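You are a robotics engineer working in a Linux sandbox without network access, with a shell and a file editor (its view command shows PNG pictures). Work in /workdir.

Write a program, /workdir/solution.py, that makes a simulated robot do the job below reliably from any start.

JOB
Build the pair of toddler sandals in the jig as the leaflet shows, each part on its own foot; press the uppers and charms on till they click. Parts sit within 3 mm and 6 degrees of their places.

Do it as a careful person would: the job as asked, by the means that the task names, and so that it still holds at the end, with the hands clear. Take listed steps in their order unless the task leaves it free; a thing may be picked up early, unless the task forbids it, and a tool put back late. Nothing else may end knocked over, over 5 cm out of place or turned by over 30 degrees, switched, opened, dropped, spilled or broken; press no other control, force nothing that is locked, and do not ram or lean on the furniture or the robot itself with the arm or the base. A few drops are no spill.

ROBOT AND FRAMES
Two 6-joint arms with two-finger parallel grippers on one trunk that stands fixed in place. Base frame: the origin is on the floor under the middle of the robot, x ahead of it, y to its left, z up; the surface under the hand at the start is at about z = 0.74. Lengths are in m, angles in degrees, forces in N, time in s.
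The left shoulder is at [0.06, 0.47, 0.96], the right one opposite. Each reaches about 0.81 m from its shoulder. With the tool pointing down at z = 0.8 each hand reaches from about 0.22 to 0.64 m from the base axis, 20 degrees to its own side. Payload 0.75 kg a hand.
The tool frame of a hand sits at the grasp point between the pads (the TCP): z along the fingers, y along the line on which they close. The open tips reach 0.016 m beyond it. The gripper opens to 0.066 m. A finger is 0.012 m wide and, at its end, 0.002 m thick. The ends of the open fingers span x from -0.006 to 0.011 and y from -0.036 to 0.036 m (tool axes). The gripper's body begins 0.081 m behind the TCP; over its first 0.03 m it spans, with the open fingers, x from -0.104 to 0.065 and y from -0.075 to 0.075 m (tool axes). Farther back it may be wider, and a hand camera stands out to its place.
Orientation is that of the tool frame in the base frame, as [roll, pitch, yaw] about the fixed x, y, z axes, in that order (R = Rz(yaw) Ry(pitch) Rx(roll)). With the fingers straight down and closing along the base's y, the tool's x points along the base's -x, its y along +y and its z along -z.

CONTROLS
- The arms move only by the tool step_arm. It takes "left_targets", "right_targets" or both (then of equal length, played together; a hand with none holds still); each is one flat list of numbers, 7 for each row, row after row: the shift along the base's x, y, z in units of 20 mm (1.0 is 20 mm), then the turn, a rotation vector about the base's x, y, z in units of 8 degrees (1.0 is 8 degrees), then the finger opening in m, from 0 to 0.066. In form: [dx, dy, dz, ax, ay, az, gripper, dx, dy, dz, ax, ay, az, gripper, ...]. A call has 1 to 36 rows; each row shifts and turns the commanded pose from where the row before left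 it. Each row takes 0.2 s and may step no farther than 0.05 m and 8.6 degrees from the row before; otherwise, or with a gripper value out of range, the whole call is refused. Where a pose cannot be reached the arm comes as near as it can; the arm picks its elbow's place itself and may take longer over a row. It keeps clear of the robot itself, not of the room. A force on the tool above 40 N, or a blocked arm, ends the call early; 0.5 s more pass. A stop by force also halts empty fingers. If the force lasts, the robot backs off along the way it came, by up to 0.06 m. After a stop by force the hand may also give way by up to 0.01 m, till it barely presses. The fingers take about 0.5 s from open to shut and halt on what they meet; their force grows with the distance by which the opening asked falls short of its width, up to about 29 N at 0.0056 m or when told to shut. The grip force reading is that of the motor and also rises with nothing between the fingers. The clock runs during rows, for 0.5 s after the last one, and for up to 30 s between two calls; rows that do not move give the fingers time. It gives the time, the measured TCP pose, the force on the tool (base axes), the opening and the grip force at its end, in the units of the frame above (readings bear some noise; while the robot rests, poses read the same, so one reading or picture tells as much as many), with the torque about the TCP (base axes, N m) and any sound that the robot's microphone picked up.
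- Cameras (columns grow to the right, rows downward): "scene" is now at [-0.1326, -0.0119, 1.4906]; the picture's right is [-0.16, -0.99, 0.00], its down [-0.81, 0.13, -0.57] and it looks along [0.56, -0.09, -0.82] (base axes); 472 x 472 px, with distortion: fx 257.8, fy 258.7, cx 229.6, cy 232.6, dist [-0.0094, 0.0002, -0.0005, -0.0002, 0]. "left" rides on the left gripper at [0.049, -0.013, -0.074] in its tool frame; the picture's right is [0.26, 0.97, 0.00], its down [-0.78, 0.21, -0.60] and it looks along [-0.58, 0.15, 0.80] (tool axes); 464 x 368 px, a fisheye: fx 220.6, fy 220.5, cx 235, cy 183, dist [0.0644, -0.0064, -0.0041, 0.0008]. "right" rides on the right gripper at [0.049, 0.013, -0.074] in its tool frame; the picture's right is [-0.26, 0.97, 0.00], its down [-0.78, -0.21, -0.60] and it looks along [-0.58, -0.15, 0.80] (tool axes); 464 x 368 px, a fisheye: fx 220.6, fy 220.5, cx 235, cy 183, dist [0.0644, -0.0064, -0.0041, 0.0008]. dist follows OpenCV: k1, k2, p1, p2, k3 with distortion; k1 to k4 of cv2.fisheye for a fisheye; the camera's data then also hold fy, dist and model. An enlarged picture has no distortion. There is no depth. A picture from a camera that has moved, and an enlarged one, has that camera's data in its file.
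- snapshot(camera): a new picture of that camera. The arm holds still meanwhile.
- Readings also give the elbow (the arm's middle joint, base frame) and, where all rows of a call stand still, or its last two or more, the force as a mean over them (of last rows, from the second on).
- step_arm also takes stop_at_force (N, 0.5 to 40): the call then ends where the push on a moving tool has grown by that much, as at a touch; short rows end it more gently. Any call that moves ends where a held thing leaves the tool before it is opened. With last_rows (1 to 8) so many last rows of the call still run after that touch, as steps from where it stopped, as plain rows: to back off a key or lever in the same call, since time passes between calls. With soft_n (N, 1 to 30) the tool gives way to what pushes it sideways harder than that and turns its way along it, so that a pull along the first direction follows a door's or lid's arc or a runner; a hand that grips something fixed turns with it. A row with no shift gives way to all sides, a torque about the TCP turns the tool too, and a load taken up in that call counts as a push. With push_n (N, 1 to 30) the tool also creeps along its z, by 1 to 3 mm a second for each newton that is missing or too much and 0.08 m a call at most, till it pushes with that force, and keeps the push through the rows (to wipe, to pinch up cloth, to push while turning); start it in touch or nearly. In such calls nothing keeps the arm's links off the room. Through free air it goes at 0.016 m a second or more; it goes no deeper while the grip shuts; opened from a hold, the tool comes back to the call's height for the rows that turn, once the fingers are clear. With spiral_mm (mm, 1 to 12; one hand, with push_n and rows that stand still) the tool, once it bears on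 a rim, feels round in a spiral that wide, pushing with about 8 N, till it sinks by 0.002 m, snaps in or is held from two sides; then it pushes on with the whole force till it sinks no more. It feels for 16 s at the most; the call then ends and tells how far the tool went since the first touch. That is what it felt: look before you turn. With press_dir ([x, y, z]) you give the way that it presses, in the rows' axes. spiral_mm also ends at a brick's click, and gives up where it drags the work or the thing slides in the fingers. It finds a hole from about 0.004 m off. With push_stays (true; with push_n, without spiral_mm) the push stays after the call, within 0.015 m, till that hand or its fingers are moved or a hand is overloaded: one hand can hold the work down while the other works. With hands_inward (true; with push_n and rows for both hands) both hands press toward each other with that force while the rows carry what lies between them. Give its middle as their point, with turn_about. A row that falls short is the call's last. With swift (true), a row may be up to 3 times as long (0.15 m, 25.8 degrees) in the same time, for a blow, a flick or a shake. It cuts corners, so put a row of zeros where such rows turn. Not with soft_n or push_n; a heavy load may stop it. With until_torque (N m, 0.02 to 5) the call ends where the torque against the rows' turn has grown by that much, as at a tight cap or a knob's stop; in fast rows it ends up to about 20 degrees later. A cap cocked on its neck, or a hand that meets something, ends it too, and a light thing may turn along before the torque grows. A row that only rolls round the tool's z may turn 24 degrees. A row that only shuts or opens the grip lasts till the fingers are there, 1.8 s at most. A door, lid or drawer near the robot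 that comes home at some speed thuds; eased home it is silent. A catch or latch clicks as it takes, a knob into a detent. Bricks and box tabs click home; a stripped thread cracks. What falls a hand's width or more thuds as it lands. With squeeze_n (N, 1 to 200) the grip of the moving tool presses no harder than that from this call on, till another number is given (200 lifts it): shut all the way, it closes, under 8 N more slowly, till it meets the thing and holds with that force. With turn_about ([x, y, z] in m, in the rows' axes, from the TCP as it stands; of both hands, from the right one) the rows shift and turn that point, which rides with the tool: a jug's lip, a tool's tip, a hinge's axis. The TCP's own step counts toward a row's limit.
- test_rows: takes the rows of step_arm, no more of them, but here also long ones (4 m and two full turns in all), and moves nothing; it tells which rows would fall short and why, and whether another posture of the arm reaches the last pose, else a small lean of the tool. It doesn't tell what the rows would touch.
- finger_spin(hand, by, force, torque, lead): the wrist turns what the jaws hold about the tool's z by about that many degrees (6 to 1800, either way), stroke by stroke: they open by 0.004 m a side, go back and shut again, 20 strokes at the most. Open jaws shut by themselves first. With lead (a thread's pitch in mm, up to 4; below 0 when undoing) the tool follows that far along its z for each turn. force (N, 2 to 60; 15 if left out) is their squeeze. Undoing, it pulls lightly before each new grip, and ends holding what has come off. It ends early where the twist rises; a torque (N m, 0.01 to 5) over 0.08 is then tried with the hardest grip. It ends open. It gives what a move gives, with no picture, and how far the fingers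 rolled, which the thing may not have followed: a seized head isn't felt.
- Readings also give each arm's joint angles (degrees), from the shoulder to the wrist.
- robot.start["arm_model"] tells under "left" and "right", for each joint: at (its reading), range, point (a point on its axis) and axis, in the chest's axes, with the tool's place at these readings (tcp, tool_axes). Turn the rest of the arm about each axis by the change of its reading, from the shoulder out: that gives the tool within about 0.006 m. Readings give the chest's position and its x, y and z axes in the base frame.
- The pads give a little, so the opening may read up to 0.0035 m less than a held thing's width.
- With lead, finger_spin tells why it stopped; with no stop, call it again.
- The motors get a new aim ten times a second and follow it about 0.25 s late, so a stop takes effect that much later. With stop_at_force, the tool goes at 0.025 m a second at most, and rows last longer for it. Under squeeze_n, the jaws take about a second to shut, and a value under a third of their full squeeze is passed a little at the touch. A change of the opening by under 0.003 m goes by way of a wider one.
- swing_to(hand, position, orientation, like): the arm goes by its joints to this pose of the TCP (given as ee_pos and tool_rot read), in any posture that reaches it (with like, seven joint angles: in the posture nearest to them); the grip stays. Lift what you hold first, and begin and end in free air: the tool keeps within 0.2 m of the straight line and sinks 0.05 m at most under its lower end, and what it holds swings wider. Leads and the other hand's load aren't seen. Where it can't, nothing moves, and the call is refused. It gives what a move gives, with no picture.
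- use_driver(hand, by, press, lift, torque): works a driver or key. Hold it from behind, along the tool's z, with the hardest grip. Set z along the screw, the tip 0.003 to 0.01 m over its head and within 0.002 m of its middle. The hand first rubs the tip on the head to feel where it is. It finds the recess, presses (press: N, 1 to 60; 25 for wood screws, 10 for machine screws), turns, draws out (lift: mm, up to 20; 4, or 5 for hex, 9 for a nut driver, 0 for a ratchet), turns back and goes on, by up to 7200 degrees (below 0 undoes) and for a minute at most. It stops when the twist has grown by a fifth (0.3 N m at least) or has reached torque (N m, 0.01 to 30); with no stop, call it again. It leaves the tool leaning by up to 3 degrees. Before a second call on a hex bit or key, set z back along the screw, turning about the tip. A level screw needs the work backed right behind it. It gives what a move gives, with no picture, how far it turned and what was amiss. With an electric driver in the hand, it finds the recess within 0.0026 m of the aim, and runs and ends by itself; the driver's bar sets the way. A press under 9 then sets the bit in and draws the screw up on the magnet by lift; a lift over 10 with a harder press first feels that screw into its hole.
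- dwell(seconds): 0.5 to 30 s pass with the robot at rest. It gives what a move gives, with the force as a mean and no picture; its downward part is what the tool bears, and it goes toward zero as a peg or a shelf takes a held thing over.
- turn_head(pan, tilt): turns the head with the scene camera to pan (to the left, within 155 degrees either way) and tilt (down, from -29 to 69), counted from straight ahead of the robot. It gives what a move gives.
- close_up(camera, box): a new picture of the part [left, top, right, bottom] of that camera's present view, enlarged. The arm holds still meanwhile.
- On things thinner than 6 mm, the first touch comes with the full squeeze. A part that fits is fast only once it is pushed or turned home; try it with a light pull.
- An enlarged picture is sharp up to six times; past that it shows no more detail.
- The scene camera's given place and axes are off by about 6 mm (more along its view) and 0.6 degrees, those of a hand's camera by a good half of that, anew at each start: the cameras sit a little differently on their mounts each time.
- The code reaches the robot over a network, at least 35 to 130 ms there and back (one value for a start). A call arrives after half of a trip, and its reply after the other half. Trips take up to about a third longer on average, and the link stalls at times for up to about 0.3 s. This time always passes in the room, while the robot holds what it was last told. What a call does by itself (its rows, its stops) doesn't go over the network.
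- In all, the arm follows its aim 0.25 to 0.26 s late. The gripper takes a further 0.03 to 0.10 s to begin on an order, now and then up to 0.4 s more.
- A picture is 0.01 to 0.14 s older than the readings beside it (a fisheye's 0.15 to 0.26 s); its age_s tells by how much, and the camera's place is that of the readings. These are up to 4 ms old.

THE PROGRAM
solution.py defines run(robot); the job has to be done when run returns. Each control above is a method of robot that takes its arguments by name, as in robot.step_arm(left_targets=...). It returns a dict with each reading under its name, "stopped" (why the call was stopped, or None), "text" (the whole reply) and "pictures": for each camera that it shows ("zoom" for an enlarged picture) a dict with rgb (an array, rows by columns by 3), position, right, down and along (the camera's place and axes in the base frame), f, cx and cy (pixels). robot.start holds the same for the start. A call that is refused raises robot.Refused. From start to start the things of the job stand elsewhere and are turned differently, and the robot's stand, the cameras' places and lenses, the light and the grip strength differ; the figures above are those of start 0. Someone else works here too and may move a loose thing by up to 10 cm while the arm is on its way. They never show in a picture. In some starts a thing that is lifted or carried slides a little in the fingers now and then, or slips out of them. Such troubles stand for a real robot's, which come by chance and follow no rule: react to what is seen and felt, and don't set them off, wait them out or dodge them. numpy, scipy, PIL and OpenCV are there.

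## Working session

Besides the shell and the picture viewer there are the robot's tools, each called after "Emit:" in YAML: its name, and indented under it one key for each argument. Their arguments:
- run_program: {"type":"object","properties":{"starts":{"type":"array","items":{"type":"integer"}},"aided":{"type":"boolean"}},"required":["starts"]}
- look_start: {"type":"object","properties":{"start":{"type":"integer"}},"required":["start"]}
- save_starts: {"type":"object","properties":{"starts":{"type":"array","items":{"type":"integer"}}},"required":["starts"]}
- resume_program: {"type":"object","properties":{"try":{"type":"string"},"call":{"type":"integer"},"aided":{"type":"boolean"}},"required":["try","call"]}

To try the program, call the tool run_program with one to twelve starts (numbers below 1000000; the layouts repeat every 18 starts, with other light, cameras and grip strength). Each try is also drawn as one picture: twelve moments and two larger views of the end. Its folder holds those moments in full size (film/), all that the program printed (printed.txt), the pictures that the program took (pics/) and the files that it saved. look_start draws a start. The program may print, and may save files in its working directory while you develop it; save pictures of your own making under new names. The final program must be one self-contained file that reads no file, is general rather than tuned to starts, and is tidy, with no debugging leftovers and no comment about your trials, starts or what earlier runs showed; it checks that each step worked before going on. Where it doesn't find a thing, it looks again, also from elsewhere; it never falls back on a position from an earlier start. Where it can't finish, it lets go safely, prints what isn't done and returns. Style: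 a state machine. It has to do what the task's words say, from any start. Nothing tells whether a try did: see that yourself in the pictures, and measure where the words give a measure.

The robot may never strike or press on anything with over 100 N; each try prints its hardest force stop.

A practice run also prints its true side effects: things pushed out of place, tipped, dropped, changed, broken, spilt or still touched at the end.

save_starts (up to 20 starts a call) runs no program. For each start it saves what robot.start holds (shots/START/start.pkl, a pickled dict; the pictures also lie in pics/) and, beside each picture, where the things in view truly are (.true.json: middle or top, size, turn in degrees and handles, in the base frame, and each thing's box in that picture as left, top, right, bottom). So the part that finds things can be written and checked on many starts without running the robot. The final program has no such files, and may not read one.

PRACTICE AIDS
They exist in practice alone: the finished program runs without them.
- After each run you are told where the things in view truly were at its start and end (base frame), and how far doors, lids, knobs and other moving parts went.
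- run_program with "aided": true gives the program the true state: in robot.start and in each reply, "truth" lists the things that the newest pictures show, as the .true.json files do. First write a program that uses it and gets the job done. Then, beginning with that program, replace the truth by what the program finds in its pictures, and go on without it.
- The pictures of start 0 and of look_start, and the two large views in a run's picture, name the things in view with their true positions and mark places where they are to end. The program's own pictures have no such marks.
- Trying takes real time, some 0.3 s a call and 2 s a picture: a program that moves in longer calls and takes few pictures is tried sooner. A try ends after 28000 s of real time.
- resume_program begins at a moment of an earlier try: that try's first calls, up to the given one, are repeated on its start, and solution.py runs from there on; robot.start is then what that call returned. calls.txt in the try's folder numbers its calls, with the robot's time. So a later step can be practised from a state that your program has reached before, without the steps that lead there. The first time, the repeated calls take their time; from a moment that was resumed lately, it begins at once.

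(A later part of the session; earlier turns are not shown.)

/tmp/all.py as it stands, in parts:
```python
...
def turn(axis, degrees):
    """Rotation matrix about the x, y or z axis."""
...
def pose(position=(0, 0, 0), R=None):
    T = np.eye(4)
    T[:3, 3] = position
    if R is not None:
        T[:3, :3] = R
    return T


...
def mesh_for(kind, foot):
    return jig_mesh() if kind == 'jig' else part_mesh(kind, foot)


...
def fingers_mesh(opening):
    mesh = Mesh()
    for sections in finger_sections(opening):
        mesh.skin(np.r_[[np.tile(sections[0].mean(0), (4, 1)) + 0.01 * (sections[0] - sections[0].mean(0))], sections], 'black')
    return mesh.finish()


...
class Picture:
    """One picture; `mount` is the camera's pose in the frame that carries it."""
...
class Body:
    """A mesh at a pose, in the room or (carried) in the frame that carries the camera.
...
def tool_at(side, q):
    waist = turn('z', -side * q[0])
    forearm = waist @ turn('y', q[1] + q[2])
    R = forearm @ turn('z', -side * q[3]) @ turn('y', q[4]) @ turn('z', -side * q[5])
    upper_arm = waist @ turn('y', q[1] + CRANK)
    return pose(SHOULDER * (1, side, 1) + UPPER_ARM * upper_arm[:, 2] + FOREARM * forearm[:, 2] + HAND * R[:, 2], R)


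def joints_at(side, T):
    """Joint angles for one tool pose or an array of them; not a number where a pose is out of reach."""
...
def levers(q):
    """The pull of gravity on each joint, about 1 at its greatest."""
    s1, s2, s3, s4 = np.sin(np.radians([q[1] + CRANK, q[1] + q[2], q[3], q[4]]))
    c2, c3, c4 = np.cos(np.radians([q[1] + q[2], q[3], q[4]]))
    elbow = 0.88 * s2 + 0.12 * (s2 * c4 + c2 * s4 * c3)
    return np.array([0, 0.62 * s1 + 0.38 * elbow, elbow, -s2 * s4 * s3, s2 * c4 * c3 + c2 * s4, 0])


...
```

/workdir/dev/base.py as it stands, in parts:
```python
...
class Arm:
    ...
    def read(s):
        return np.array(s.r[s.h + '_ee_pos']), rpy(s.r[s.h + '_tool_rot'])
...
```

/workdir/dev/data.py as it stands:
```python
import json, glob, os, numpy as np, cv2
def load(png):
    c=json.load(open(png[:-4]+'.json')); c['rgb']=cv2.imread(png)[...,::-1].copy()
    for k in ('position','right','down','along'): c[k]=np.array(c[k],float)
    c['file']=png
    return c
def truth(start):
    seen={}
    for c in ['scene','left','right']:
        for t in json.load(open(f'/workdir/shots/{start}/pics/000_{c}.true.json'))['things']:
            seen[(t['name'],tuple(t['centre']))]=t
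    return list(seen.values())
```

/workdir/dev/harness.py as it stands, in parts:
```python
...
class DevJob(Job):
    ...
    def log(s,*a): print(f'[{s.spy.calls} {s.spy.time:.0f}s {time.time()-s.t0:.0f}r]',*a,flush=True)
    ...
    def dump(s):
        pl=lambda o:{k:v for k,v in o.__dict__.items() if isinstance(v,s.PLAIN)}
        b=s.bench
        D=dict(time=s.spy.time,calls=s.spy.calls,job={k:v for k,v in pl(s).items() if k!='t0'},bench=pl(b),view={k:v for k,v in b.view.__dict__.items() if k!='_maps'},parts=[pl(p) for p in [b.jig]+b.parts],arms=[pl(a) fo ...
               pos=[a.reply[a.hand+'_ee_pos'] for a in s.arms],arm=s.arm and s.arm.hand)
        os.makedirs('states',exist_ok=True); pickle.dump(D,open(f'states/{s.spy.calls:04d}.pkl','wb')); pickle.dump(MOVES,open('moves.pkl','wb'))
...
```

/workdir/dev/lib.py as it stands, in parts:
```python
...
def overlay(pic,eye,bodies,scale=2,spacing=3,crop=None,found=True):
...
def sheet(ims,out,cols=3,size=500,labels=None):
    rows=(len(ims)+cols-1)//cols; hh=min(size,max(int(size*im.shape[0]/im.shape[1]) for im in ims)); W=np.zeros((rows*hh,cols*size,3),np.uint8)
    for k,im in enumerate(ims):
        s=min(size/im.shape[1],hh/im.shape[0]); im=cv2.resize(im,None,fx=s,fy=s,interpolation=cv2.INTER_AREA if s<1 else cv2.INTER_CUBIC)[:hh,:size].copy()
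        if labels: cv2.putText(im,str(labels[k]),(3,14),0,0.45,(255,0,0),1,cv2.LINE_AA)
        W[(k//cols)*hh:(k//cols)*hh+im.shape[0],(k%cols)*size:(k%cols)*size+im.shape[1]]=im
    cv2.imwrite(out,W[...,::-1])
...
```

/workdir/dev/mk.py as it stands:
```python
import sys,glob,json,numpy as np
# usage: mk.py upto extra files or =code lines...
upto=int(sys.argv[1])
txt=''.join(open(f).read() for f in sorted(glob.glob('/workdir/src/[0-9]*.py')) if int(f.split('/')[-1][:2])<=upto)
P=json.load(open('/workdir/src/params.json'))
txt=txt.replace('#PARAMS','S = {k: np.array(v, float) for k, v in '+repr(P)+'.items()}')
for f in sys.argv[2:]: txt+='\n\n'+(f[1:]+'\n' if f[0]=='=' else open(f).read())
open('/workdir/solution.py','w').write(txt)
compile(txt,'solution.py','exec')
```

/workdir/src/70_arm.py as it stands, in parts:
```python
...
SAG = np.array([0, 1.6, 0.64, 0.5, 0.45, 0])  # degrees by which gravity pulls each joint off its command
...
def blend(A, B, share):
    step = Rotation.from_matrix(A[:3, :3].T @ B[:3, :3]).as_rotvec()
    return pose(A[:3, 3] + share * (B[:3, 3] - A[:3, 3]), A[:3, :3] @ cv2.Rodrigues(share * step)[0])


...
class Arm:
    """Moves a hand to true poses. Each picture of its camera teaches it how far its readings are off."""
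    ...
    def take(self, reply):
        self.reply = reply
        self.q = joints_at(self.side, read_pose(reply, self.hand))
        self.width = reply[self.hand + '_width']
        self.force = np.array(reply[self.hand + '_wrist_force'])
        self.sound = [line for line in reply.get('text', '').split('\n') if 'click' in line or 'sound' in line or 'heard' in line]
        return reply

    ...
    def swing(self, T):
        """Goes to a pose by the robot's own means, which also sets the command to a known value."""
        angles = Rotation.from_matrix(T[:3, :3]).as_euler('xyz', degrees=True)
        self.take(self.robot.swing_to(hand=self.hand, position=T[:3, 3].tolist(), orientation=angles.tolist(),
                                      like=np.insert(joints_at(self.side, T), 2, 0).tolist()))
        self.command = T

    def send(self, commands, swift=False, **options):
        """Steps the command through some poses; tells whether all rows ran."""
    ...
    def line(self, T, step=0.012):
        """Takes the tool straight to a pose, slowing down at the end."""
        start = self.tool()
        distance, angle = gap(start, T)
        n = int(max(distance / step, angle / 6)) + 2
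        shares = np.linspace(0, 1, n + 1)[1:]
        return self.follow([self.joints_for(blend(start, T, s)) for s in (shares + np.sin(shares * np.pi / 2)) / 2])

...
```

```bash
cd /workdir; cut -c1-230 runs/011_start0/printed.txt | head -135
```

```text
NEW KEYS {'right_mean force': '[-1.9, -2.32, -1.23]', "left joints allow a turn about the tool's z of": '[190.0, -160.0]', 'left_mean force': '[3.14, -1.23, -0.69]'}
NEW KEYS {'taken': ''}
calibrate left 0.066 0.972027972027972 [ 2.25 -0.33  1.41  0.16  0.09 -0.08]
calibrate left 0.0116 0.8214285714285714 [ 2.44 -0.27  1.25  0.18 -0.01 -0.08]
NEW KEYS {"right joints allow a turn about the tool's z of": '[160.0, -190.0]'}
calibrate right 0.066 0.9714285714285714 [ 3.99 -0.22  5.81 -0.26  0.25  0.24]
calibrate right 0.0121 0.9040697674418605 [ 3.34 -0.05  5.67 -0.14  0.61  0.14]
NEW KEYS {'3.44 times; it has an f, cx and cy of its own': ''}
NEW KEYS {'3.33 times; it has an f, cx and cy of its own': ''}
NEW KEYS {'3.81 times; it has an f, cx and cy of its own': ''}
NEW KEYS {'3.84 times; it has an f, cx and cy of its own': ''}
NEW KEYS {'3.48 times; it has an f, cx and cy of its own': ''}
NEW KEYS {'3.37 times; it has an f, cx and cy of its own': ''}
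NEW KEYS {'3.54 times; it has an f, cx and cy of its own': ''}
NEW KEYS {'5.90 times; it has an f, cx and cy of its own': ''}
NEW KEYS {'5.40 times; it has an f, cx and cy of its own': ''}
NEW KEYS {'5.36 times; it has an f, cx and cy of its own': ''}
NEW KEYS {'5.34 times; it has an f, cx and cy of its own': ''}
NEW KEYS {'6.85 times; it has an f, cx and cy of its own': ''}
NEW KEYS {'6.12 times; it has an f, cx and cy of its own': ''}
NEW KEYS {'6.32 times; it has an f, cx and cy of its own': ''}
NEW KEYS {'6.27 times; it has an f, cx and cy of its own': ''}
NEW KEYS {'6.00 times; it has an f, cx and cy of its own': ''}
NEW KEYS {'6.05 times; it has an f, cx and cy of its own': ''}
NEW KEYS {'6.20 times; it has an f, cx and cy of its own': ''}
NEW KEYS {'6.30 times; it has an f, cx and cy of its own': ''}
NEW KEYS {'5.98 times; it has an f, cx and cy of its own': ''}
NEW KEYS {'6.43 times; it has an f, cx and cy of its own': ''}
NEW KEYS {'6.34 times; it has an f, cx and cy of its own': ''}
NEW KEYS {'5.33 times; it has an f, cx and cy of its own': ''}
NEW KEYS {'5.37 times; it has an f, cx and cy of its own': ''}
NEW KEYS {'5.29 times; it has an f, cx and cy of its own': ''}
NEW KEYS {'5.78 times; it has an f, cx and cy of its own': ''}
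NEW KEYS {'5.97 times; it has an f, cx and cy of its own': ''}
NEW KEYS {'5.86 times; it has an f, cx and cy of its own': ''}
NEW KEYS {'5.75 times; it has an f, cx and cy of its own': ''}
NEW KEYS {'5.42 times; it has an f, cx and cy of its own': ''}
[44 14s 60r] travel left 13 room 0.128 0 0
[46 33s 66r] look#0 left blur 26.9 d [ 6.99 -4.    3.3   0.64 -0.53  0.88] Ljig:0.61/495 Louts:0.94/103 Rheel:0.44/45 Rflow:0.00/19
[46 33s 66r] travel left 20 room 0.065 0 0
[48 38s 71r] look#1 left blur 4.4 d [ 1.44 -1.56  0.12 -0.17  0.02  0.25] Ljig:0.90/332 Louts:0.97/115 Rmids:1.00/66 Lball:0.64/14 Rball:0.62/21 Lfoot:0.85/13 Rheel:0.53/17 Rflow:0.09/22
[48 38s 72r] travel left 14 room 0.08 0 0
[49 43s 74r] travel right 11 room 0.135 0 0
[51 46s 79r] look#2 right blur 25.9 d [ 6.93  4.26 -0.68  0.03  1.69 -1.75] Ljig:0.94/493 Louts:0.99/96 Rfoot:0.92/102 Rhear:1.00/11
[51 46s 79r] travel right 20 room 0.078 0 0
[53 52s 85r] look#3 right blur 4.5 d [ 0.58  0.72  0.53  0.27 -0.37  0.14] Ljig:0.93/511 Rball:0.64/22 Rfoot:0.82/40 Lheel:0.85/68
      crept [ 0.16  0.69  0.09 -0.09  0.05  0.15]
[53 52s 86r] CHOOSE left outsole [('left', 22, 0.2, [0.48, 0.07], 49), ('left', 22, 0.2, [0.46, 0.09], 49), ('right', 30, 0.9, [0.46, 0.09], 48), ('right', 30, 1.2, [0.47, -0.06], 48)]
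[53 52s 86r] travel right 13 room 0.096 0 0
[54 57s 89r] travel left 13 room 0.071 0 0
[56 60s 93r] look#4 left blur 3.9 d [ 1.16 -0.44  0.7   0.12 -0.36 -0.04] Ljig:0.64/338 Louts:0.93/151 Lball:0.33/21 Rball:0.11/18 Lheel:0.17/24 Lfoot:0.06/33 Rheel:0.44/84 Lstar:0.44/16 Rflow:0.00/12
      focus moved [ 0.21 -1.13 -0.   -0.   -0.    0.07] true-est [-8.11  3.92 -0.41] yaw -0.4 tilt 0
      crept [-0.16  0.46  0.2  -0.03 -0.05  0.05]
[58 63s 97r] look#5 left blur 1.8 d [ 1.01 -0.7  -0.45  0.19 -0.2   0.03] Ljig:0.59/230 Louts:0.97/188 Lball:0.33/27 Rball:0.42/12 Lheel:0.23/31 Rheel:0.34/104 Lstar:0.35/20
      focus moved [-0.52  0.62 -0.    0.    0.    0.03] true-est [-8.72  3.39 -0.41] yaw -0.4 tilt 0
      crept [-0.13  0.26  0.61 -0.06 -0.04  0.05]
[59 65s 97r] at grasp [ 0.78 -0.12 -0.98 -0.01 -0.19  0.02] [-2.5  3.3  1.4]
[60 66s 99r] gripped 0.0481 0.048817574863130736 28.9
[61 68s 100r] travel left 4 room 0.056 0 0
[63 69s 104r] look#6 left blur 2.9 d [-0.33  1.65  1.26 -0.57 -0.17 -0.27] Ljig:0.75/203 Lball:0.39/23 Rball:0.37/19 Lheel:0.27/26 Lfoot:0.84/19 Rheel:0.44/39 Rflow:0.08/13
      held 0.88/182 moved [-0.58  6.91 -1.44  0.22 -0.55  0.69] true-est [-8.08  3.72  2.94] yaw -0.6 tilt 0
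      crept [-0.3   1.99  0.28 -0.4  -0.01 -0.11]
[65 72s 108r] look#7 left blur 1.7 d [-0.09 -0.74 -0.18  0.2  -0.02  0.03] Ljig:0.55/201 Lball:0.14/28 Rball:0.14/14 Rheel:0.33/54
      held 0.91/183 moved [-0.05  0.39  0.58  0.06  0.77 -0.04] true-est [-8.54  3.72  2.5 ] yaw -0.9 tilt 1
      crept [-0.68  0.58  0.34 -0.07 -0.06  0.08]
[65 72s 108r] align miss [0.67 2.88 4.21]
[66 74s 109r] lowered [ 0.5   0.32 -0.28] [-0.3  0.   1.5] None
[69 76s 114r] look#8 left blur 1.6 d [ 0.4  -0.5  -0.56  0.19  0.16  0.14] Ljig:0.77/233 Louts:0.88/155 Lball:0.36/25 Rball:0.35/20 Lheel:0.14/22 Lfoot:0.92/13 Rheel:0.43/76 Rflow:0.24/17
      focus moved [-0.04  0.4  -0.   -0.    0.   -0.09] true-est [-8.32  3.77 -0.41] yaw 0.1 tilt 0
      crept [ 0.04  0.49 -0.1   0.   -0.06  0.01]
[69 76s 114r] INSPECT left outsole [-0.04  0.4  -0.   -0.    0.   -0.09] 0.88
[69 76s 114r] CHOOSE left outsole [('right', 30, 0.9, [0.46, 0.09], 48), ('right', 30, 1.2, [0.47, -0.06], 48)]
[69 76s 114r] travel left 13 room 0.051 0 0
[70 81s 117r] travel right 13 room 0.081 0.04 0.02
[72 84s 122r] look#9 right blur 5.7 d [ 0.49 -1.8  -0.4   0.3  -0.12  0.03] Ljig:0.91/128 Louts:0.98/150 Lball:0.44/25 Rball:0.38/24 Lheel:0.68/22 Lfoot:0.83/114 Rheel:0.54/92
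      focus moved [ 0.32  1.12  0.   -0.    0.   -0.03] true-est [-9.45  3.49 -0.41] yaw 0.1 tilt 0
      crept [-0.05  0.36  0.2  -0.03 -0.08 -0.03]
[74 87s 126r] look#10 right blur 1.6 d [ 0.18 -0.6   0.26  0.03 -0.11  0.08] Ljig:0.80/97 Louts:0.88/190 Lball:0.22/18 Lheel:0.48/29 Lfoot:0.84/51 Rheel:0.28/102
      focus moved [-0.03  0.29 -0.    0.   -0.   -0.13] true-est [-9.69  3.32 -0.41] yaw 0.2 tilt 0
[75 88s 128r] at grasp [ 1.6  -0.21 -0.99  0.06  0.2  -0.13] [0.5 0.9 1.3]
[76 90s 129r] gripped 0.0482 0.04786335296389633 28.0
[77 91s 131r] travel right 6 room 0.044 0 0
[79 93s 137r] look#11 right blur 3.3 d [-0.21 -0.55  0.02 -0.25  0.09 -0.21] Ljig:0.94/263 Lball:0.64/25 Rball:0.64/25
      held 0.96/197 moved [-0.5   0.41 -0.45 -0.18  0.2  -0.12] true-est [-9.07  3.87 -0.17] yaw -0.2 tilt 0
[81 96s 141r] look#12 right blur 1.7 d [-0.12 -0.06  0.11  0.24  0.03 -0.01] Ljig:0.91/286 Lball:0.46/28 Rball:0.61/31
      held 0.94/197 moved [-0.04 -0.02  0.01  0.01 -0.09 -0.03] true-est [-9.34  4.43  0.47] yaw -0.5 tilt 0
[81 96s 141r] align miss [1.67 1.27 0.5 ]
[83 97s 145r] look#13 right blur 1.0 d [ 0.1   0.11 -0.03 -0.02 -0.   -0.01] Ljig:0.93/259 Lball:0.46/28 Rball:0.61/31
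      held 0.95/192 moved [-0.03 -0.04 -0.07  0.01  0.15 -0.03] true-est [-9.37  3.7  -0.07] yaw -0.3 tilt 0
[83 97s 145r] align miss [1.58 0.71 1.41]
[85 99s 149r] look#14 right blur 1.0 d [-0.04  0.   -0.06  0.04 -0.01 -0.02] Ljig:0.93/260 Lball:0.46/28 Rball:0.57/30
      held 0.96/191 moved [ 0.    0.    0.   -0.03 -0.06  0.01] true-est [-9.74  4.64  0.06] yaw -0.1 tilt 0
      crept [ 0.07 -0.4   0.08  0.03 -0.11 -0.06]
[85 99s 149r] align miss [1.15 1.55 1.42]
[86 101s 151r] lowered [-0.45  0.24  1.39] [-2.5 -3.2  1.2] None
[89 104s 156r] look#15 right blur 1.3 d [ 0.22  0.01 -0.19 -0.14  0.09  0.05] Ljig:0.89/414 Louts:0.90/156 Lball:0.54/24 Rball:0.67/24 Rflow:0.64/11
      focus moved [-0.47 -0.36 -0.4  -0.02  0.03  0.47] true-est [-9.46  3.76  0.2 ] yaw -0.6 tilt 0
[89 104s 156r] INSPECT left outsole [-0.47 -0.36 -0.4  -0.02  0.03  0.47] 0.9
[89 104s 156r] CHOOSE right outsole [('right', 22, 0.2, [0.38, -0.57], 49), ('right', 22, 0.2, [0.47, -0.17], 49)]
[89 104s 157r] travel right 13 room 0.032 0 0.02
[91 109s 163r] look#16 right blur 5.7 d [ 0.47  0.34 -1.74 -0.   -0.48 -0.03] Routs:0.81/175 Ltoe :0.98/63 Lclov:0.67/21
      focus moved [-0.81  0.17 -0.   -0.   -0.   -0.23] true-est [-9.96  6.16 -0.41] yaw -0.1 tilt 0
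      crept [ 0.02  0.69 -0.12  0.05 -0.18  0.02]
[93 112s 167r] look#17 right blur 3.1 d [-0.73  1.15 -0.07  0.29 -0.11  0.09] Routs:0.78/213 Ltoe :0.91/23 Lclov:0.31/16
      focus moved [ 0.95 -0.61 -0.   -0.   -0.   -0.1 ] true-est [-10.66   7.04  -0.41] yaw -0.0 tilt 0
      crept [-0.09  0.8   0.14  0.06 -0.12  0.01]
[94 113s 168r] at grasp [ 0.07 -0.13 -0.21 -0.03  0.27  0.35] [-0.5  1.5  2.1]
[95 115s 170r] gripped 0.0499 0.04883354469746157 28.3
[96 116s 171r] travel right 12 room 0.043 0 0.05
[98 120s 178r] look#18 right blur 2.9 d [-0.42  0.67  0.28 -0.07  0.08 -0.22] Ljig:0.83/156 Louts:0.93/60 Rball:0.68/19 Rfoot:0.86/121 Rhear:0.72/18
      held 0.97/225 moved [ 0.31  0.31 -0.07 -0.12 -0.43  0.58] true-est [-8.99  4.97  0.3 ] yaw 0.3 tilt 0
[100 123s 182r] look#19 right blur 1.7 d [ 0.15  0.28  0.37  0.05 -0.06  0.09] Ljig:0.76/218 Louts:0.91/74 Rball:0.64/11 Rfoot:0.69/89 Rhear:0.71/21
      held 0.97/224 moved [-0.    0.    0.11  0.04 -0.33 -0.07] true-est [-9.49  4.22  0.61] yaw -0.1 tilt 0
[100 123s 182r] align miss [0.67 1.44 2.24]
[102 125s 186r] look#20 right blur 1.1 d [ 0.01  0.08 -0.13 -0.02 -0.02  0.05] Ljig:0.81/227 Louts:0.88/77 Rball:0.58/12 Rfoot:0.69/88 Rhear:0.73/22
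      held 0.97/220 moved [ 0.    0.   -0.03 -0.03  0.13  0.01] true-est [-9.5   4.84  0.19] yaw -0.2 tilt 1
[102 125s 186r] align miss [0.69 0.3  2.59]
[104 127s 190r] look#21 right blur 1.0 d [ 0.27 -0.56 -0.06  0.08  0.04  0.05] Ljig:0.81/228 Louts:0.92/76 Rball:0.58/12 Rfoot:0.67/90 Rhear:0.73/22
      held 0.96/227 moved [ 0.03  0.03  0.1   0.01 -0.16  0.01] true-est [-9.24  5.37  0.58] yaw 0.1 tilt 0
      crept [ 0.28 -0.78 -0.14  0.03 -0.04  0.02]
[104 127s 190r] align miss [0.28 0.85 0.91]
[105 129s 191r] lowered [-0.82 -0.49  0.28] [-1.6 -0.1  3.9] None
[108 132s 196r] look#22 right blur 1.4 d [-0.38  0.42 -0.03 -0.04  0.03 -0.07] Ljig:0.84/314 Louts:0.96/57 Routs:0.98/171 Rball:0.62/21 Rfoot:0.87/117 Rhear:0.76/17
      focus moved [ 0.47 -0.77 -0.43  0.08 -0.1  -0.07] true-est [-9.32  4.43  0.25] yaw -0.1 tilt 0
      crept [-0.42 -0.29 -0.13 -0.01 -0.09 -0.05]
[108 132s 196r] INSPECT right outsole [ 0.47 -0.77 -0.43  0.08 -0.1  -0.07] 0.98
[108 132s 196r] CHOOSE left midsole [('right', 0, 0.8, [0.47, -0.43], 49), ('right', 0, 1.0, [0.47, -0.06], 49)]
[108 132s 196r] travel right 9 room 0.03 0 0
[110 136s 201r] look#23 right blur 3.9 d [ 0.56 -0.7   1.1  -0.01  0.18  0.05] Ljig:0.00/16 Lmids:0.99/251 Rfoot:0.76/116 Rstra:0.75/101
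      focus moved [-0.44 -0.41  0.    0.   -0.   -0.25] true-est [-10.99   5.17  -0.03] yaw 0.3 tilt 0
      crept [-1.58  0.66 -0.1   0.12 -0.07 -0.01]
[112 138s 203r] look#24 right blur 2.3 d [0.22 0.02 0.18 0.01 0.03 0.06] Lmids:1.00/322 Rfoot:0.63/70 Rstra:0.81/111
      focus moved [-0.06 -0.04 -0.   -0.   -0.   -0.06] true-est [-10.96   5.11  -0.03] yaw 0.3 tilt 0
      crept [-1.54  0.49 -0.27  0.1  -0.12  0.01]
[113 139s 204r] at grasp [ 0.59  0.26 -0.39  0.09  0.33  0.04] [-3.2 -0.5  1.5]
```

View /workdir/runs/011_start0/film.png

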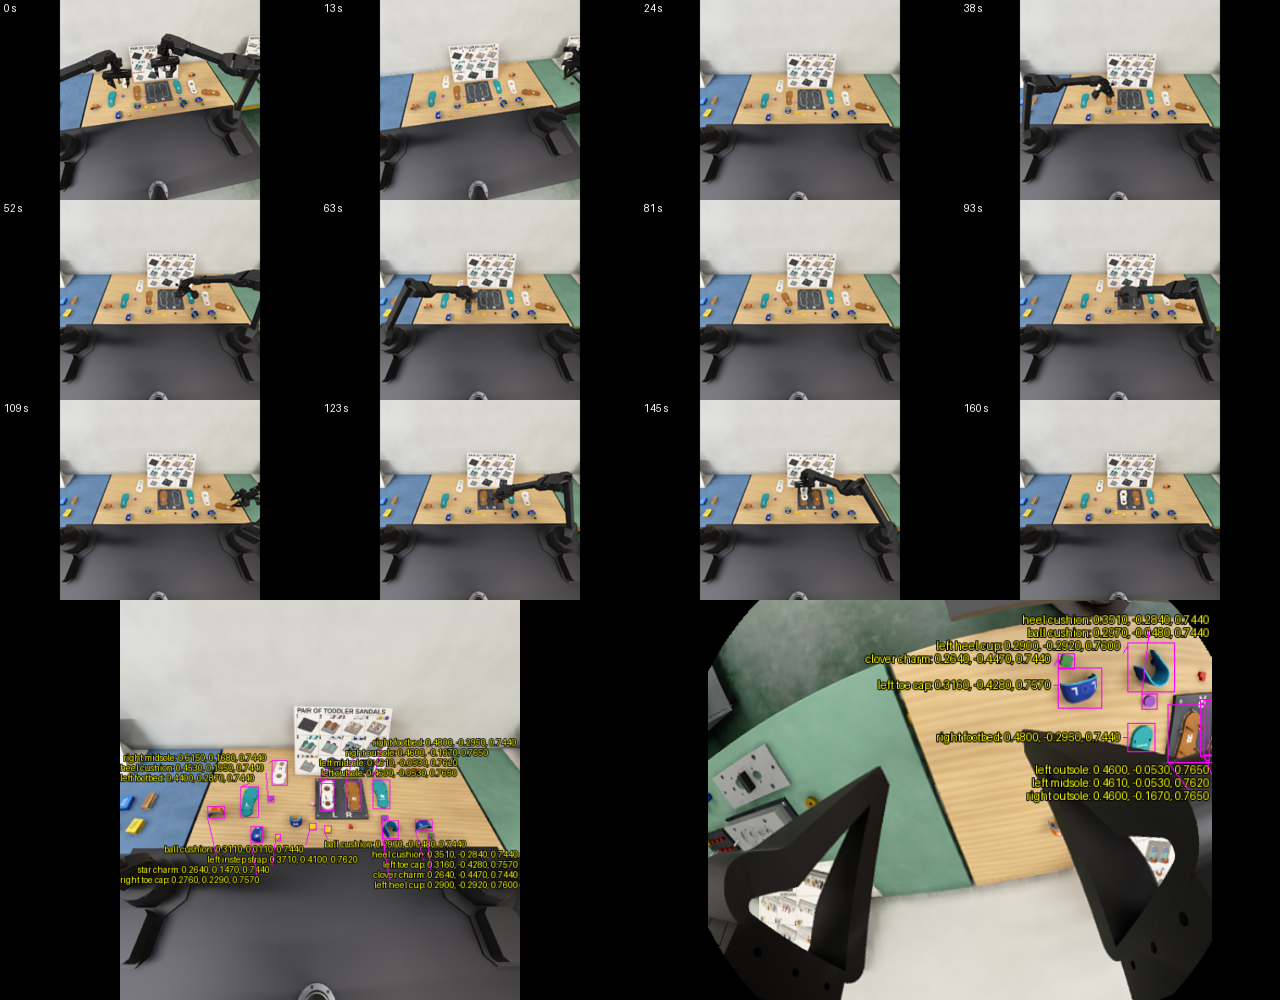

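```bash
cd /workdir; cat runs/011_start0/pics/056_left.json; echo; cat > dev/vl.py <<'E'
# view looks: vl.py run idx...
exec(open('/workdir/dev/lib.py').read())
def load_look(run,k):
    D=pickle.load(open(f'/workdir/runs/{run}/looks/{k:03d}.pkl','rb')); pics=[]
    for d in D['pics']:
        p=Picture.__new__(Picture); p.__dict__.update(d,_maps={}); p.rgb=(p.raw*(p.gain/255)).astype(np.float32); pics.append(p)
    D['pictures']=pics
    D['bodies']=[Body(mesh_for(*shape),T1,doubt) for kind,foot,shape,state,T0,T1,doubt in D['parts']]
    D['carried']=[Body(fingers_mesh(D['width']),np.eye(4),carried=True,mute=True)]
    if D['held']: D['carried'].append(Body(mesh_for(*D['held'][0]),D['held'][2],D['held'][3],carried=True))
    return D
if __name__=='__main__':
    ims=[];lab=[]
    for k in map(int,sys.argv[2:]):
        D=load_look(sys.argv[1],k)
        for p in D['pictures']: ims.append(overlay(p,D['eye'],D['bodies']+D['carried'],2)); lab.append(k)
    n=len(ims); sheet(ims,'/tmp/a.png',1 if n==1 else 2 if n<=4 else 3,928 if n<=2 else 760 if n<=4 else 560,lab)
E
python3 dev/vl.py 011_start0 0 4 5 6
```

```text
cat: runs/011_start0/pics/056_left.json: No such file or directory
```

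View /tmp/a.png

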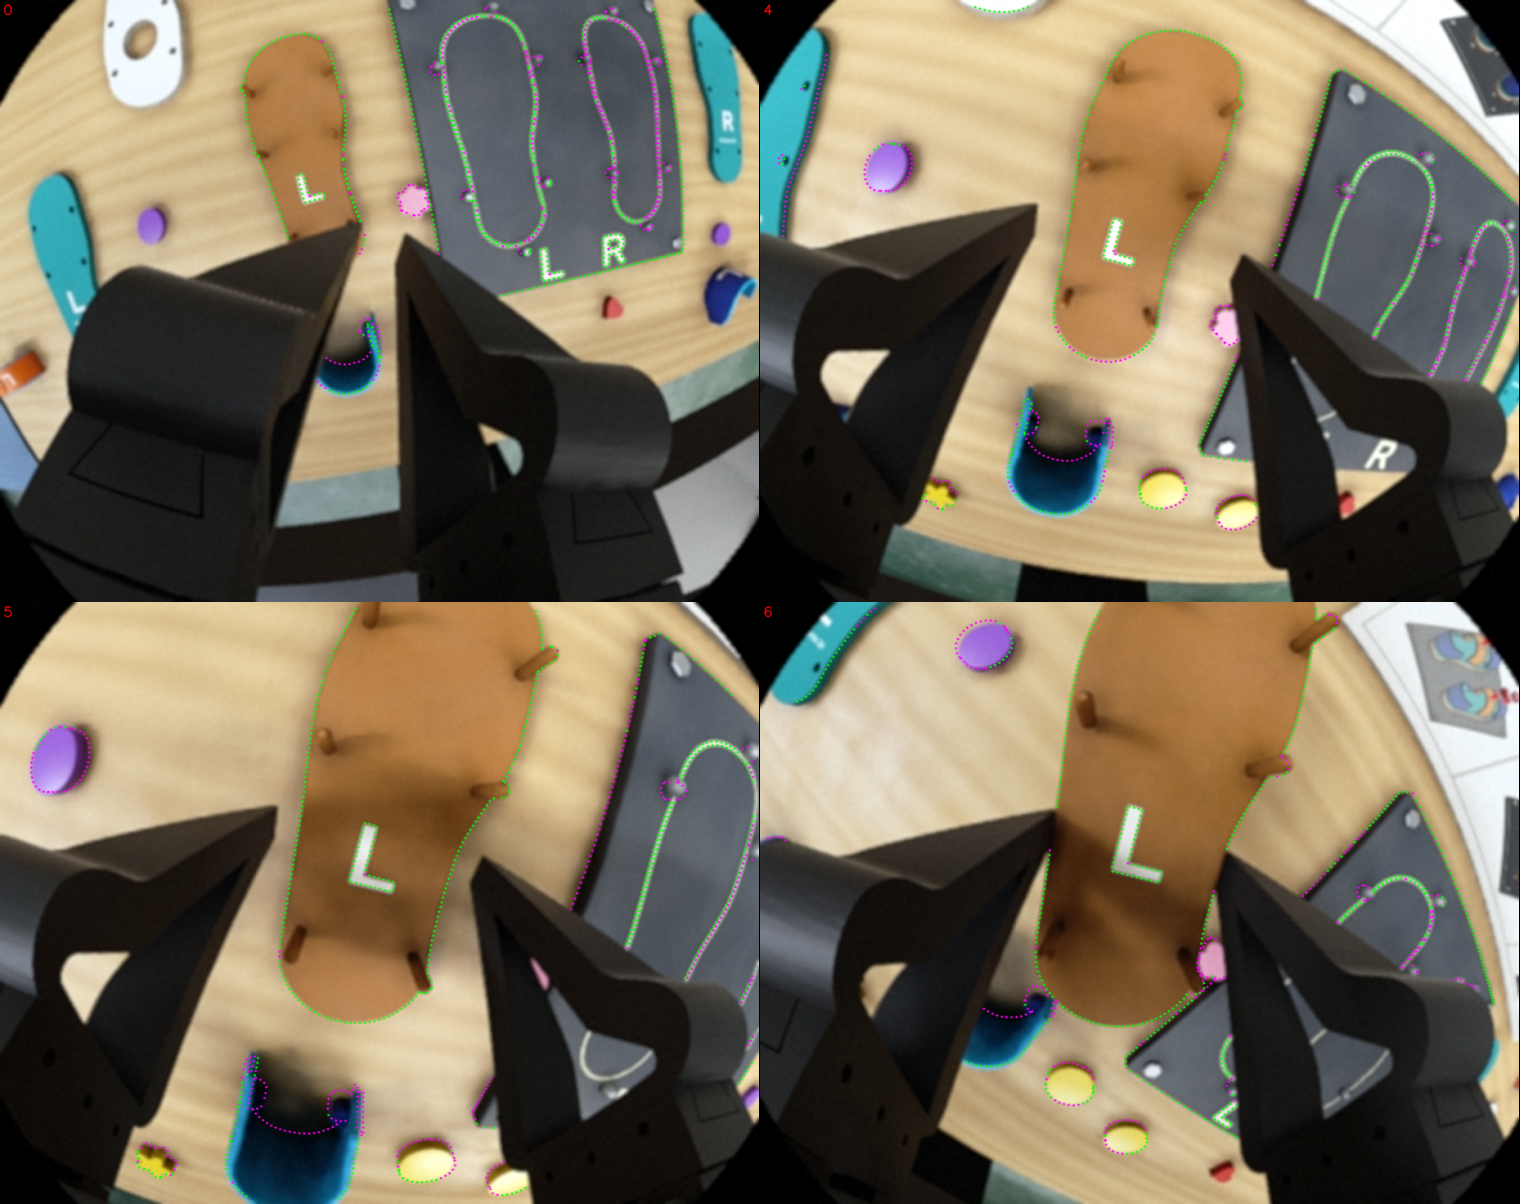

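```bash
cd /workdir; ls runs/011_start0/pics | tail -5; cat runs/011_start0/pics/$(ls runs/011_start0/pics | grep left.json | tail -1); cat > dev/exp7.py <<'E'
import pickle
np.set_printoptions(precision=2,suppress=True,linewidth=200)
MOVES=[]
def run(robot):
    rng=np.random.default_rng(int(robot.start['left_ee_pos'][0]*1e4)); log=[]
    L=Arm(robot,'left'); R=Arm(robot,'right')
    A,B=(L,R) if rng.random()<0.5 else (R,L)
    B.swing(pose((0.26,0.62*B.side,1.05),turn('y',180)))
    for xy in ((0.45,0.0),(0.33,0.35),(0.42,0.15)):
        T0=pose((xy[0],xy[1]*A.side,0.88),turn('z',180-A.side*rng.uniform(10,70))@turn('y',202))
        A.swing(T0); q0=joints_at(A.side,T0)
        for k in range(22):
            size=rng.choice([0.1,0.2,0.5,1.5])
            q=joints_at(A.side,A.command)+rng.normal(0,1,6)*size
            q=q0+np.clip(q-q0,-3,3)
            T=tool_at(A.side,q); n=int(rng.choice([1,3]))
            c0=A.command
            A.send([blend(c0,T,(i+1)/n) for i in range(n)]); r=[(A.reply['time'],A.q)]
            for d in (0.5,0.7):
                A.take(robot.dwell(seconds=d)); r.append((A.reply['time'],A.q))
            log.append(dict(hand=A.hand,cmd=q,n=n,r=r,first=k==0))
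    pickle.dump(log,open('log.pkl','wb'))
E
python3 dev/mk.py 70 dev/exp7.py
```

```text
143_right.png
145_right.json
145_right.png
150_right.json
150_right.png
{"position": [0.4279, 0.0974, 0.9025], "right": [0.7137, -0.6915, 0.1117], "down": [-0.6917, -0.6707, 0.2678], "along": [-0.1103, -0.2684, -0.957], "f": 220.6, "cx": 235.0, "cy": 183.0, "fy": 220.5, "dist": [0.0644, -0.0064, -0.0041, 0.0008], "model": "fisheye", "age_s": 0.228}
```

Emit:
run_program:
  starts: [0,1,2,3]
  aided: true

```text
start 0: the program ran to its end; ended at 231 s after 202 calls; force stops 0; side effects: none; picture: runs/012_start0/film.png
truly, at the start (base frame, m): left outsole middle [0.469, 0.074, 0.755], turned -89.0 degrees; left midsole middle [0.458, -0.425, 0.744], turned -94.0 degrees; left footbed middle [0.44, 0.287, 0.744], turned -90.0 degrees; heel cushion middle [0.453, 0.195, 0.744], turned 61.0 degrees; ball cushion middle [0.297, -0.048, 0.744], turned -149.0 degrees; right outsole middle [0.365, -0.563, 0.755], turned -19.0 degrees; right midsole middle [0.615, 0.168, 0.744], turned 86.0 degrees; right footbed middle [0.48, -0.295, 0.744], turned -92.0 degrees; heel cushion middle [0.351, -0.284, 0.744], turned -2.0 degrees; ball cushion middle [0.311, 0.011, 0.744], turned 110.0 degrees; left toe cap middle [0.316, -0.428, 0.757], turned -82.0 degrees; clover charm middle [0.264, -0.447, 0.744], turned 156.0 degrees; left instep strap middle [0.371, 0.41, 0.762], turned 98.0 degrees; star charm middle [0.264, 0.147, 0.744], turned -43.0 degrees; left heel cup middle [0.29, -0.292, 0.76], turned 110.0 degrees; right toe cap middle [0.276, 0.229, 0.757], turned 2.0 degrees
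truly, at the end (base frame, m): left outsole middle [0.469, 0.074, 0.755], turned -89.0 degrees; left midsole middle [0.458, -0.425, 0.744], turned -94.0 degrees; left footbed middle [0.44, 0.287, 0.744], turned -90.0 degrees; heel cushion middle [0.453, 0.195, 0.744], turned 61.0 degrees; ball cushion middle [0.297, -0.048, 0.744], turned -149.0 degrees; right outsole middle [0.365, -0.563, 0.755], turned -19.0 degrees; right midsole middle [0.615, 0.168, 0.744], turned 86.0 degrees; right footbed middle [0.48, -0.295, 0.744], turned -92.0 degrees; heel cushion middle [0.351, -0.284, 0.744], turned -2.0 degrees; ball cushion middle [0.311, 0.011, 0.744], turned 110.0 degrees; left toe cap middle [0.316, -0.428, 0.757], turned -82.0 degrees; clover charm middle [0.264, -0.447, 0.744], turned 156.0 degrees; left instep strap middle [0.371, 0.41, 0.762], turned 98.0 degrees; star charm middle [0.264, 0.147, 0.744], turned -43.0 degrees; left heel cup middle [0.29, -0.292, 0.76], turned 110.0 degrees; right toe cap middle [0.276, 0.229, 0.757], turned 2.0 degrees

start 1: the program ran to its end; ended at 226 s after 202 calls; force stops 0; side effects: none; picture: runs/012_start1/film.png
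truly, at the start (base frame, m): left outsole middle [0.54, 0.175, 0.755], turned -90.0 degrees; left midsole middle [0.582, -0.308, 0.744], turned -109.0 degrees; left footbed middle [0.705, 0.406, 0.744], turned -160.0 degrees; heel cushion middle [0.432, 0.253, 0.744], turned 126.0 degrees; ball cushion middle [0.418, 0.143, 0.744], turned 52.0 degrees; right outsole middle [0.569, -0.432, 0.755], turned 95.0 degrees; right midsole middle [0.612, 0.269, 0.744], turned -88.0 degrees; right footbed middle [0.525, -0.181, 0.744], turned -96.0 degrees; heel cushion middle [0.332, -0.329, 0.744], turned -171.0 degrees; ball cushion middle [0.356, -0.154, 0.744], turned -59.0 degrees; left toe cap middle [0.389, -0.269, 0.757], turned -93.0 degrees; clover charm middle [0.359, -0.425, 0.744], turned 4.0 degrees; left instep strap middle [0.3, 0.097, 0.762], turned -126.0 degrees; star charm middle [0.45, 0.448, 0.744], turned -146.0 degrees; left heel cup middle [0.35, -0.064, 0.76], turned -38.0 degrees; right toe cap middle [0.392, 0.341, 0.757], turned 50.0 degrees
truly, at the end (base frame, m): left outsole middle [0.54, 0.175, 0.755], turned -90.0 degrees; left midsole middle [0.582, -0.308, 0.744], turned -109.0 degrees; left footbed middle [0.705, 0.406, 0.744], turned -160.0 degrees; heel cushion middle [0.432, 0.253, 0.744], turned 126.0 degrees; ball cushion middle [0.418, 0.143, 0.744], turned 52.0 degrees; right outsole middle [0.569, -0.432, 0.755], turned 95.0 degrees; right midsole middle [0.612, 0.269, 0.744], turned -88.0 degrees; right footbed middle [0.525, -0.181, 0.744], turned -96.0 degrees; heel cushion middle [0.332, -0.329, 0.744], turned -171.0 degrees; ball cushion middle [0.356, -0.154, 0.744], turned -59.0 degrees; left toe cap middle [0.389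, -0.269, 0.757], turned -93.0 degrees; clover charm middle [0.359, -0.425, 0.744], turned 4.0 degrees; left instep strap middle [0.3, 0.097, 0.762], turned -126.0 degrees; star charm middle [0.45, 0.448, 0.744], turned -146.0 degrees; left heel cup middle [0.35, -0.064, 0.76], turned -38.0 degrees; right toe cap middle [0.392, 0.341, 0.757], turned 50.0 degrees

start 2: the program ran to its end; ended at 238 s after 202 calls; force stops 0; side effects: none; picture: runs/012_start2/film.png
truly, at the start (base frame, m): left outsole middle [0.523, 0.029, 0.755], turned -90.0 degrees; left midsole middle [0.543, -0.455, 0.744], turned -88.0 degrees; left footbed middle [0.577, 0.327, 0.744], turned -163.0 degrees; heel cushion middle [0.353, -0.079, 0.744], turned 97.0 degrees; ball cushion middle [0.318, -0.131, 0.744], turned 154.0 degrees; right outsole middle [0.618, -0.603, 0.755], turned -170.0 degrees; right midsole middle [0.56, 0.134, 0.744], turned -105.0 degrees; right footbed middle [0.536, -0.353, 0.744], turned -87.0 degrees; heel cushion middle [0.385, -0.491, 0.744], turned 172.0 degrees; ball cushion middle [0.342, -0.235, 0.744], turned 20.0 degrees; left toe cap middle [0.315, -0.376, 0.757], turned -164.0 degrees; clover charm middle [0.296, -0.461, 0.744], turned -50.0 degrees; left instep strap middle [0.298, 0.061, 0.762], turned -94.0 degrees; star charm middle [0.421, 0.224, 0.744], turned 5.0 degrees; left heel cup middle [0.404, -0.371, 0.76], turned 20.0 degrees; right toe cap middle [0.383, 0.136, 0.757], turned -78.0 degrees
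truly, at the end (base frame, m): left outsole middle [0.523, 0.029, 0.755], turned -90.0 degrees; left midsole middle [0.543, -0.455, 0.744], turned -88.0 degrees; left footbed middle [0.577, 0.327, 0.744], turned -163.0 degrees; heel cushion middle [0.353, -0.079, 0.744], turned 97.0 degrees; ball cushion middle [0.318, -0.131, 0.744], turned 154.0 degrees; right outsole middle [0.618, -0.603, 0.755], turned -170.0 degrees; right midsole middle [0.56, 0.134, 0.744], turned -105.0 degrees; right footbed middle [0.536, -0.353, 0.744], turned -87.0 degrees; heel cushion middle [0.385, -0.491, 0.744], turned 172.0 degrees; ball cushion middle [0.342, -0.235, 0.744], turned 20.0 degrees; left toe cap middle [0.315, -0.376, 0.757], turned -164.0 degrees; clover charm middle [0.296, -0.461, 0.744], turned -50.0 degrees; left instep strap middle [0.298, 0.061, 0.762], turned -94.0 degrees; star charm middle [0.421, 0.224, 0.744], turned 5.0 degrees; left heel cup middle [0.404, -0.371, 0.76], turned 20.0 degrees; right toe cap middle [0.383, 0.136, 0.757], turned -78.0 degrees

start 3: the program crashed; ended at 3 s after 2 calls; force stops 0; side effects: none; picture: runs/012_start3/film.png
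truly, at the start (base frame, m): left outsole middle [0.526, 0.121, 0.755], turned -96.0 degrees; left midsole middle [0.535, -0.332, 0.744], turned -88.0 degrees; left footbed middle [0.568, 0.361, 0.744], turned 176.0 degrees; heel cushion middle [0.345, -0.022, 0.744], turned 101.0 degrees; ball cushion middle [0.351, 0.039, 0.744], turned -179.0 degrees; right outsole middle [0.608, -0.463, 0.755], turned -67.0 degrees; right midsole middle [0.522, 0.228, 0.744], turned -93.0 degrees; right footbed middle [0.533, -0.249, 0.744], turned -91.0 degrees; heel cushion middle [0.304, -0.111, 0.744], turned -126.0 degrees; ball cushion middle [0.308, 0.114, 0.744], turned -113.0 degrees; left toe cap middle [0.342, -0.444, 0.757], turned -167.0 degrees; clover charm middle [0.36, -0.09, 0.744], turned -134.0 degrees; left instep strap middle [0.328, 0.451, 0.762], turned 125.0 degrees; star charm middle [0.288, -0.043, 0.744], turned -147.0 degrees; left heel cup middle [0.39, -0.274, 0.76], turned 179.0 degrees; right toe cap middle [0.38, 0.22, 0.757], turned -94.0 degrees
truly, at the end (base frame, m): left outsole middle [0.526, 0.121, 0.755], turned -96.0 degrees; left midsole middle [0.535, -0.332, 0.744], turned -88.0 degrees; left footbed middle [0.568, 0.361, 0.744], turned 176.0 degrees; heel cushion middle [0.345, -0.022, 0.744], turned 101.0 degrees; ball cushion middle [0.351, 0.039, 0.744], turned -179.0 degrees; right outsole middle [0.608, -0.463, 0.755], turned -67.0 degrees; right midsole middle [0.522, 0.228, 0.744], turned -93.0 degrees; right footbed middle [0.533, -0.249, 0.744], turned -91.0 degrees; heel cushion middle [0.304, -0.111, 0.744], turned -126.0 degrees; ball cushion middle [0.308, 0.114, 0.744], turned -113.0 degrees; left toe cap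 middle [0.342, -0.444, 0.757], turned -167.0 degrees; clover charm middle [0.36, -0.09, 0.744], turned -134.0 degrees; left instep strap middle [0.328, 0.451, 0.762], turned 125.0 degrees; star charm middle [0.288, -0.043, 0.744], turned -147.0 degrees; left heel cup middle [0.39, -0.274, 0.76], turned 179.0 degrees; right toe cap middle [0.38, 0.22, 0.757], turned -94.0 degrees
Traceback (most recent call last):
  File "solution.py", line 1231, in run
    A.swing(T0); q0=joints_at(A.side,T0)
    ~~~~~~~^^^^
  File "solution.py", line 1165, in swing
    self.take(self.robot.swing_to(hand=self.hand, position=T[:3, 3].tolist(), orientation=angles.tolist(),
              ~~~~~~~~~~~~~~~~~~~^^^^^^^^^^^^^^^^^^^^^^^^^^^^^^^^^^^^^^^^^^^^^^^^^^^^^^^^^^^^^^^^^^^^^^^^^
Refused: it found no way there; nothing moved
```

```bash
cd /workdir; cat > /tmp/an.py <<'E'
exec(open('/workdir/dev/lib.py').read())
import matplotlib; 
E
python3 -c "import matplotlib; print(matplotlib.__version__)"; cat > dev/plot.py <<'E'
def scatter(series,out,cols=3,w=460,h=300):
    """series: list of (title,[(x,y,colour),...])"""
    rows=(len(series)+cols-1)//cols; W=np.full((rows*h,cols*w,3),255,np.uint8)
    for k,(title,sets) in enumerate(series):
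        X=np.concatenate([s[0] for s in sets]); Y=np.concatenate([s[1] for s in sets]); x0,x1,y0,y1=X.min(),X.max()+1e-9,Y.min(),Y.max()+1e-9
        im=W[(k//cols)*h:(k//cols+1)*h,(k%cols)*w:(k%cols+1)*w]
        f=lambda x,y:(int(35+(x-x0)/(x1-x0)*(w-45)),int(h-20-(y-y0)/(y1-y0)*(h-40)))
        for a,b,ax in ((x0,x1,0),(y0,y1,1)):
            st=10**np.floor(np.log10((b-a)/2)); st*=2 if (b-a)/st>10 else 1
            for v in np.arange(np.ceil(a/st)*st,b,st):
                p,q=(f(v,y0),f(v,y1)) if ax==0 else (f(x0,v),f(x1,v)); cv2.line(im,p,q,(150,)*3 if abs(v)<1e-9 else (230,)*3)
                cv2.putText(im,f'{v:.3g}' if abs(v)>1e-9 else '0',(p[0]-8,h-6) if ax==0 else (0,p[1]+4),0,0.33,(0,0,0),1,cv2.LINE_AA)
        for xs,ys,c in sets:
            for x,y in zip(xs,ys): cv2.circle(im,f(x,y),2,c,-1)
        cv2.putText(im,title,(40,13),0,0.45,(0,0,0),1,cv2.LINE_AA)
    cv2.imwrite(out,W)
E
cat > /tmp/an.py <<'E'
exec(open('/workdir/dev/lib.py').read()); exec(open('/workdir/dev/plot.py').read())
ser=[]
cols=[(255,0,0),(0,160,0),(0,0,255)]
A=[]
for s in range(3):
    L=pickle.load(open(f'/workdir/runs/012_start{s}/log.pkl','rb')); rows=[]
    for a,b in zip(L[:-1],L[1:]):
        if b['first']: continue
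        q0=a['r'][2][1]; c=b['cmd']+SAG*levers(q0)
        rows.append([c-q0,c-b['r'][0][1],c-b['r'][1][1],c-b['r'][2][1],b['r'][2][1]-q0])
    A.append(np.array(rows)); print(L[0]['hand'],np.diff([r[0] for r in L[3]['r']]))
for k,name in ((1,'end'),(3,'late')):
  for j in range(6):
    ser.append((f'j{j} {name}: cmd-q after vs before',[(np.clip(a[:,0,j],-2.5,2.5),a[:,k,j],c) for a,c in zip(A,cols)]))
scatter(ser,'/tmp/a.png')
for a in A: print('creep1',np.sqrt(((a[:,1]-a[:,2])**2).mean(0)),'creep2',np.sqrt(((a[:,3]-a[:,2])**2).mean(0)))
E
python3 /tmp/an.py
```

```text
right [1.1 1.2]
left [1.1 1.2]
right [1.1 1.3]
creep1 [0.04 0.06 0.06 0.09 0.13 0.11] creep2 [0.03 0.03 0.06 0.08 0.06 0.09]
creep1 [0.03 0.03 0.06 0.1  0.07 0.1 ] creep2 [0.02 0.04 0.06 0.06 0.07 0.08]
creep1 [0.04 0.04 0.06 0.09 0.12 0.09] creep2 [0.03 0.03 0.06 0.07 0.06 0.07]Traceback (most recent call last):
  File "<string>", line 1, in <module>
    import matplotlib; print(matplotlib.__version__)
    ^^^^^^^^^^^^^^^^^
ModuleNotFoundError: No module named 'matplotlib'
```

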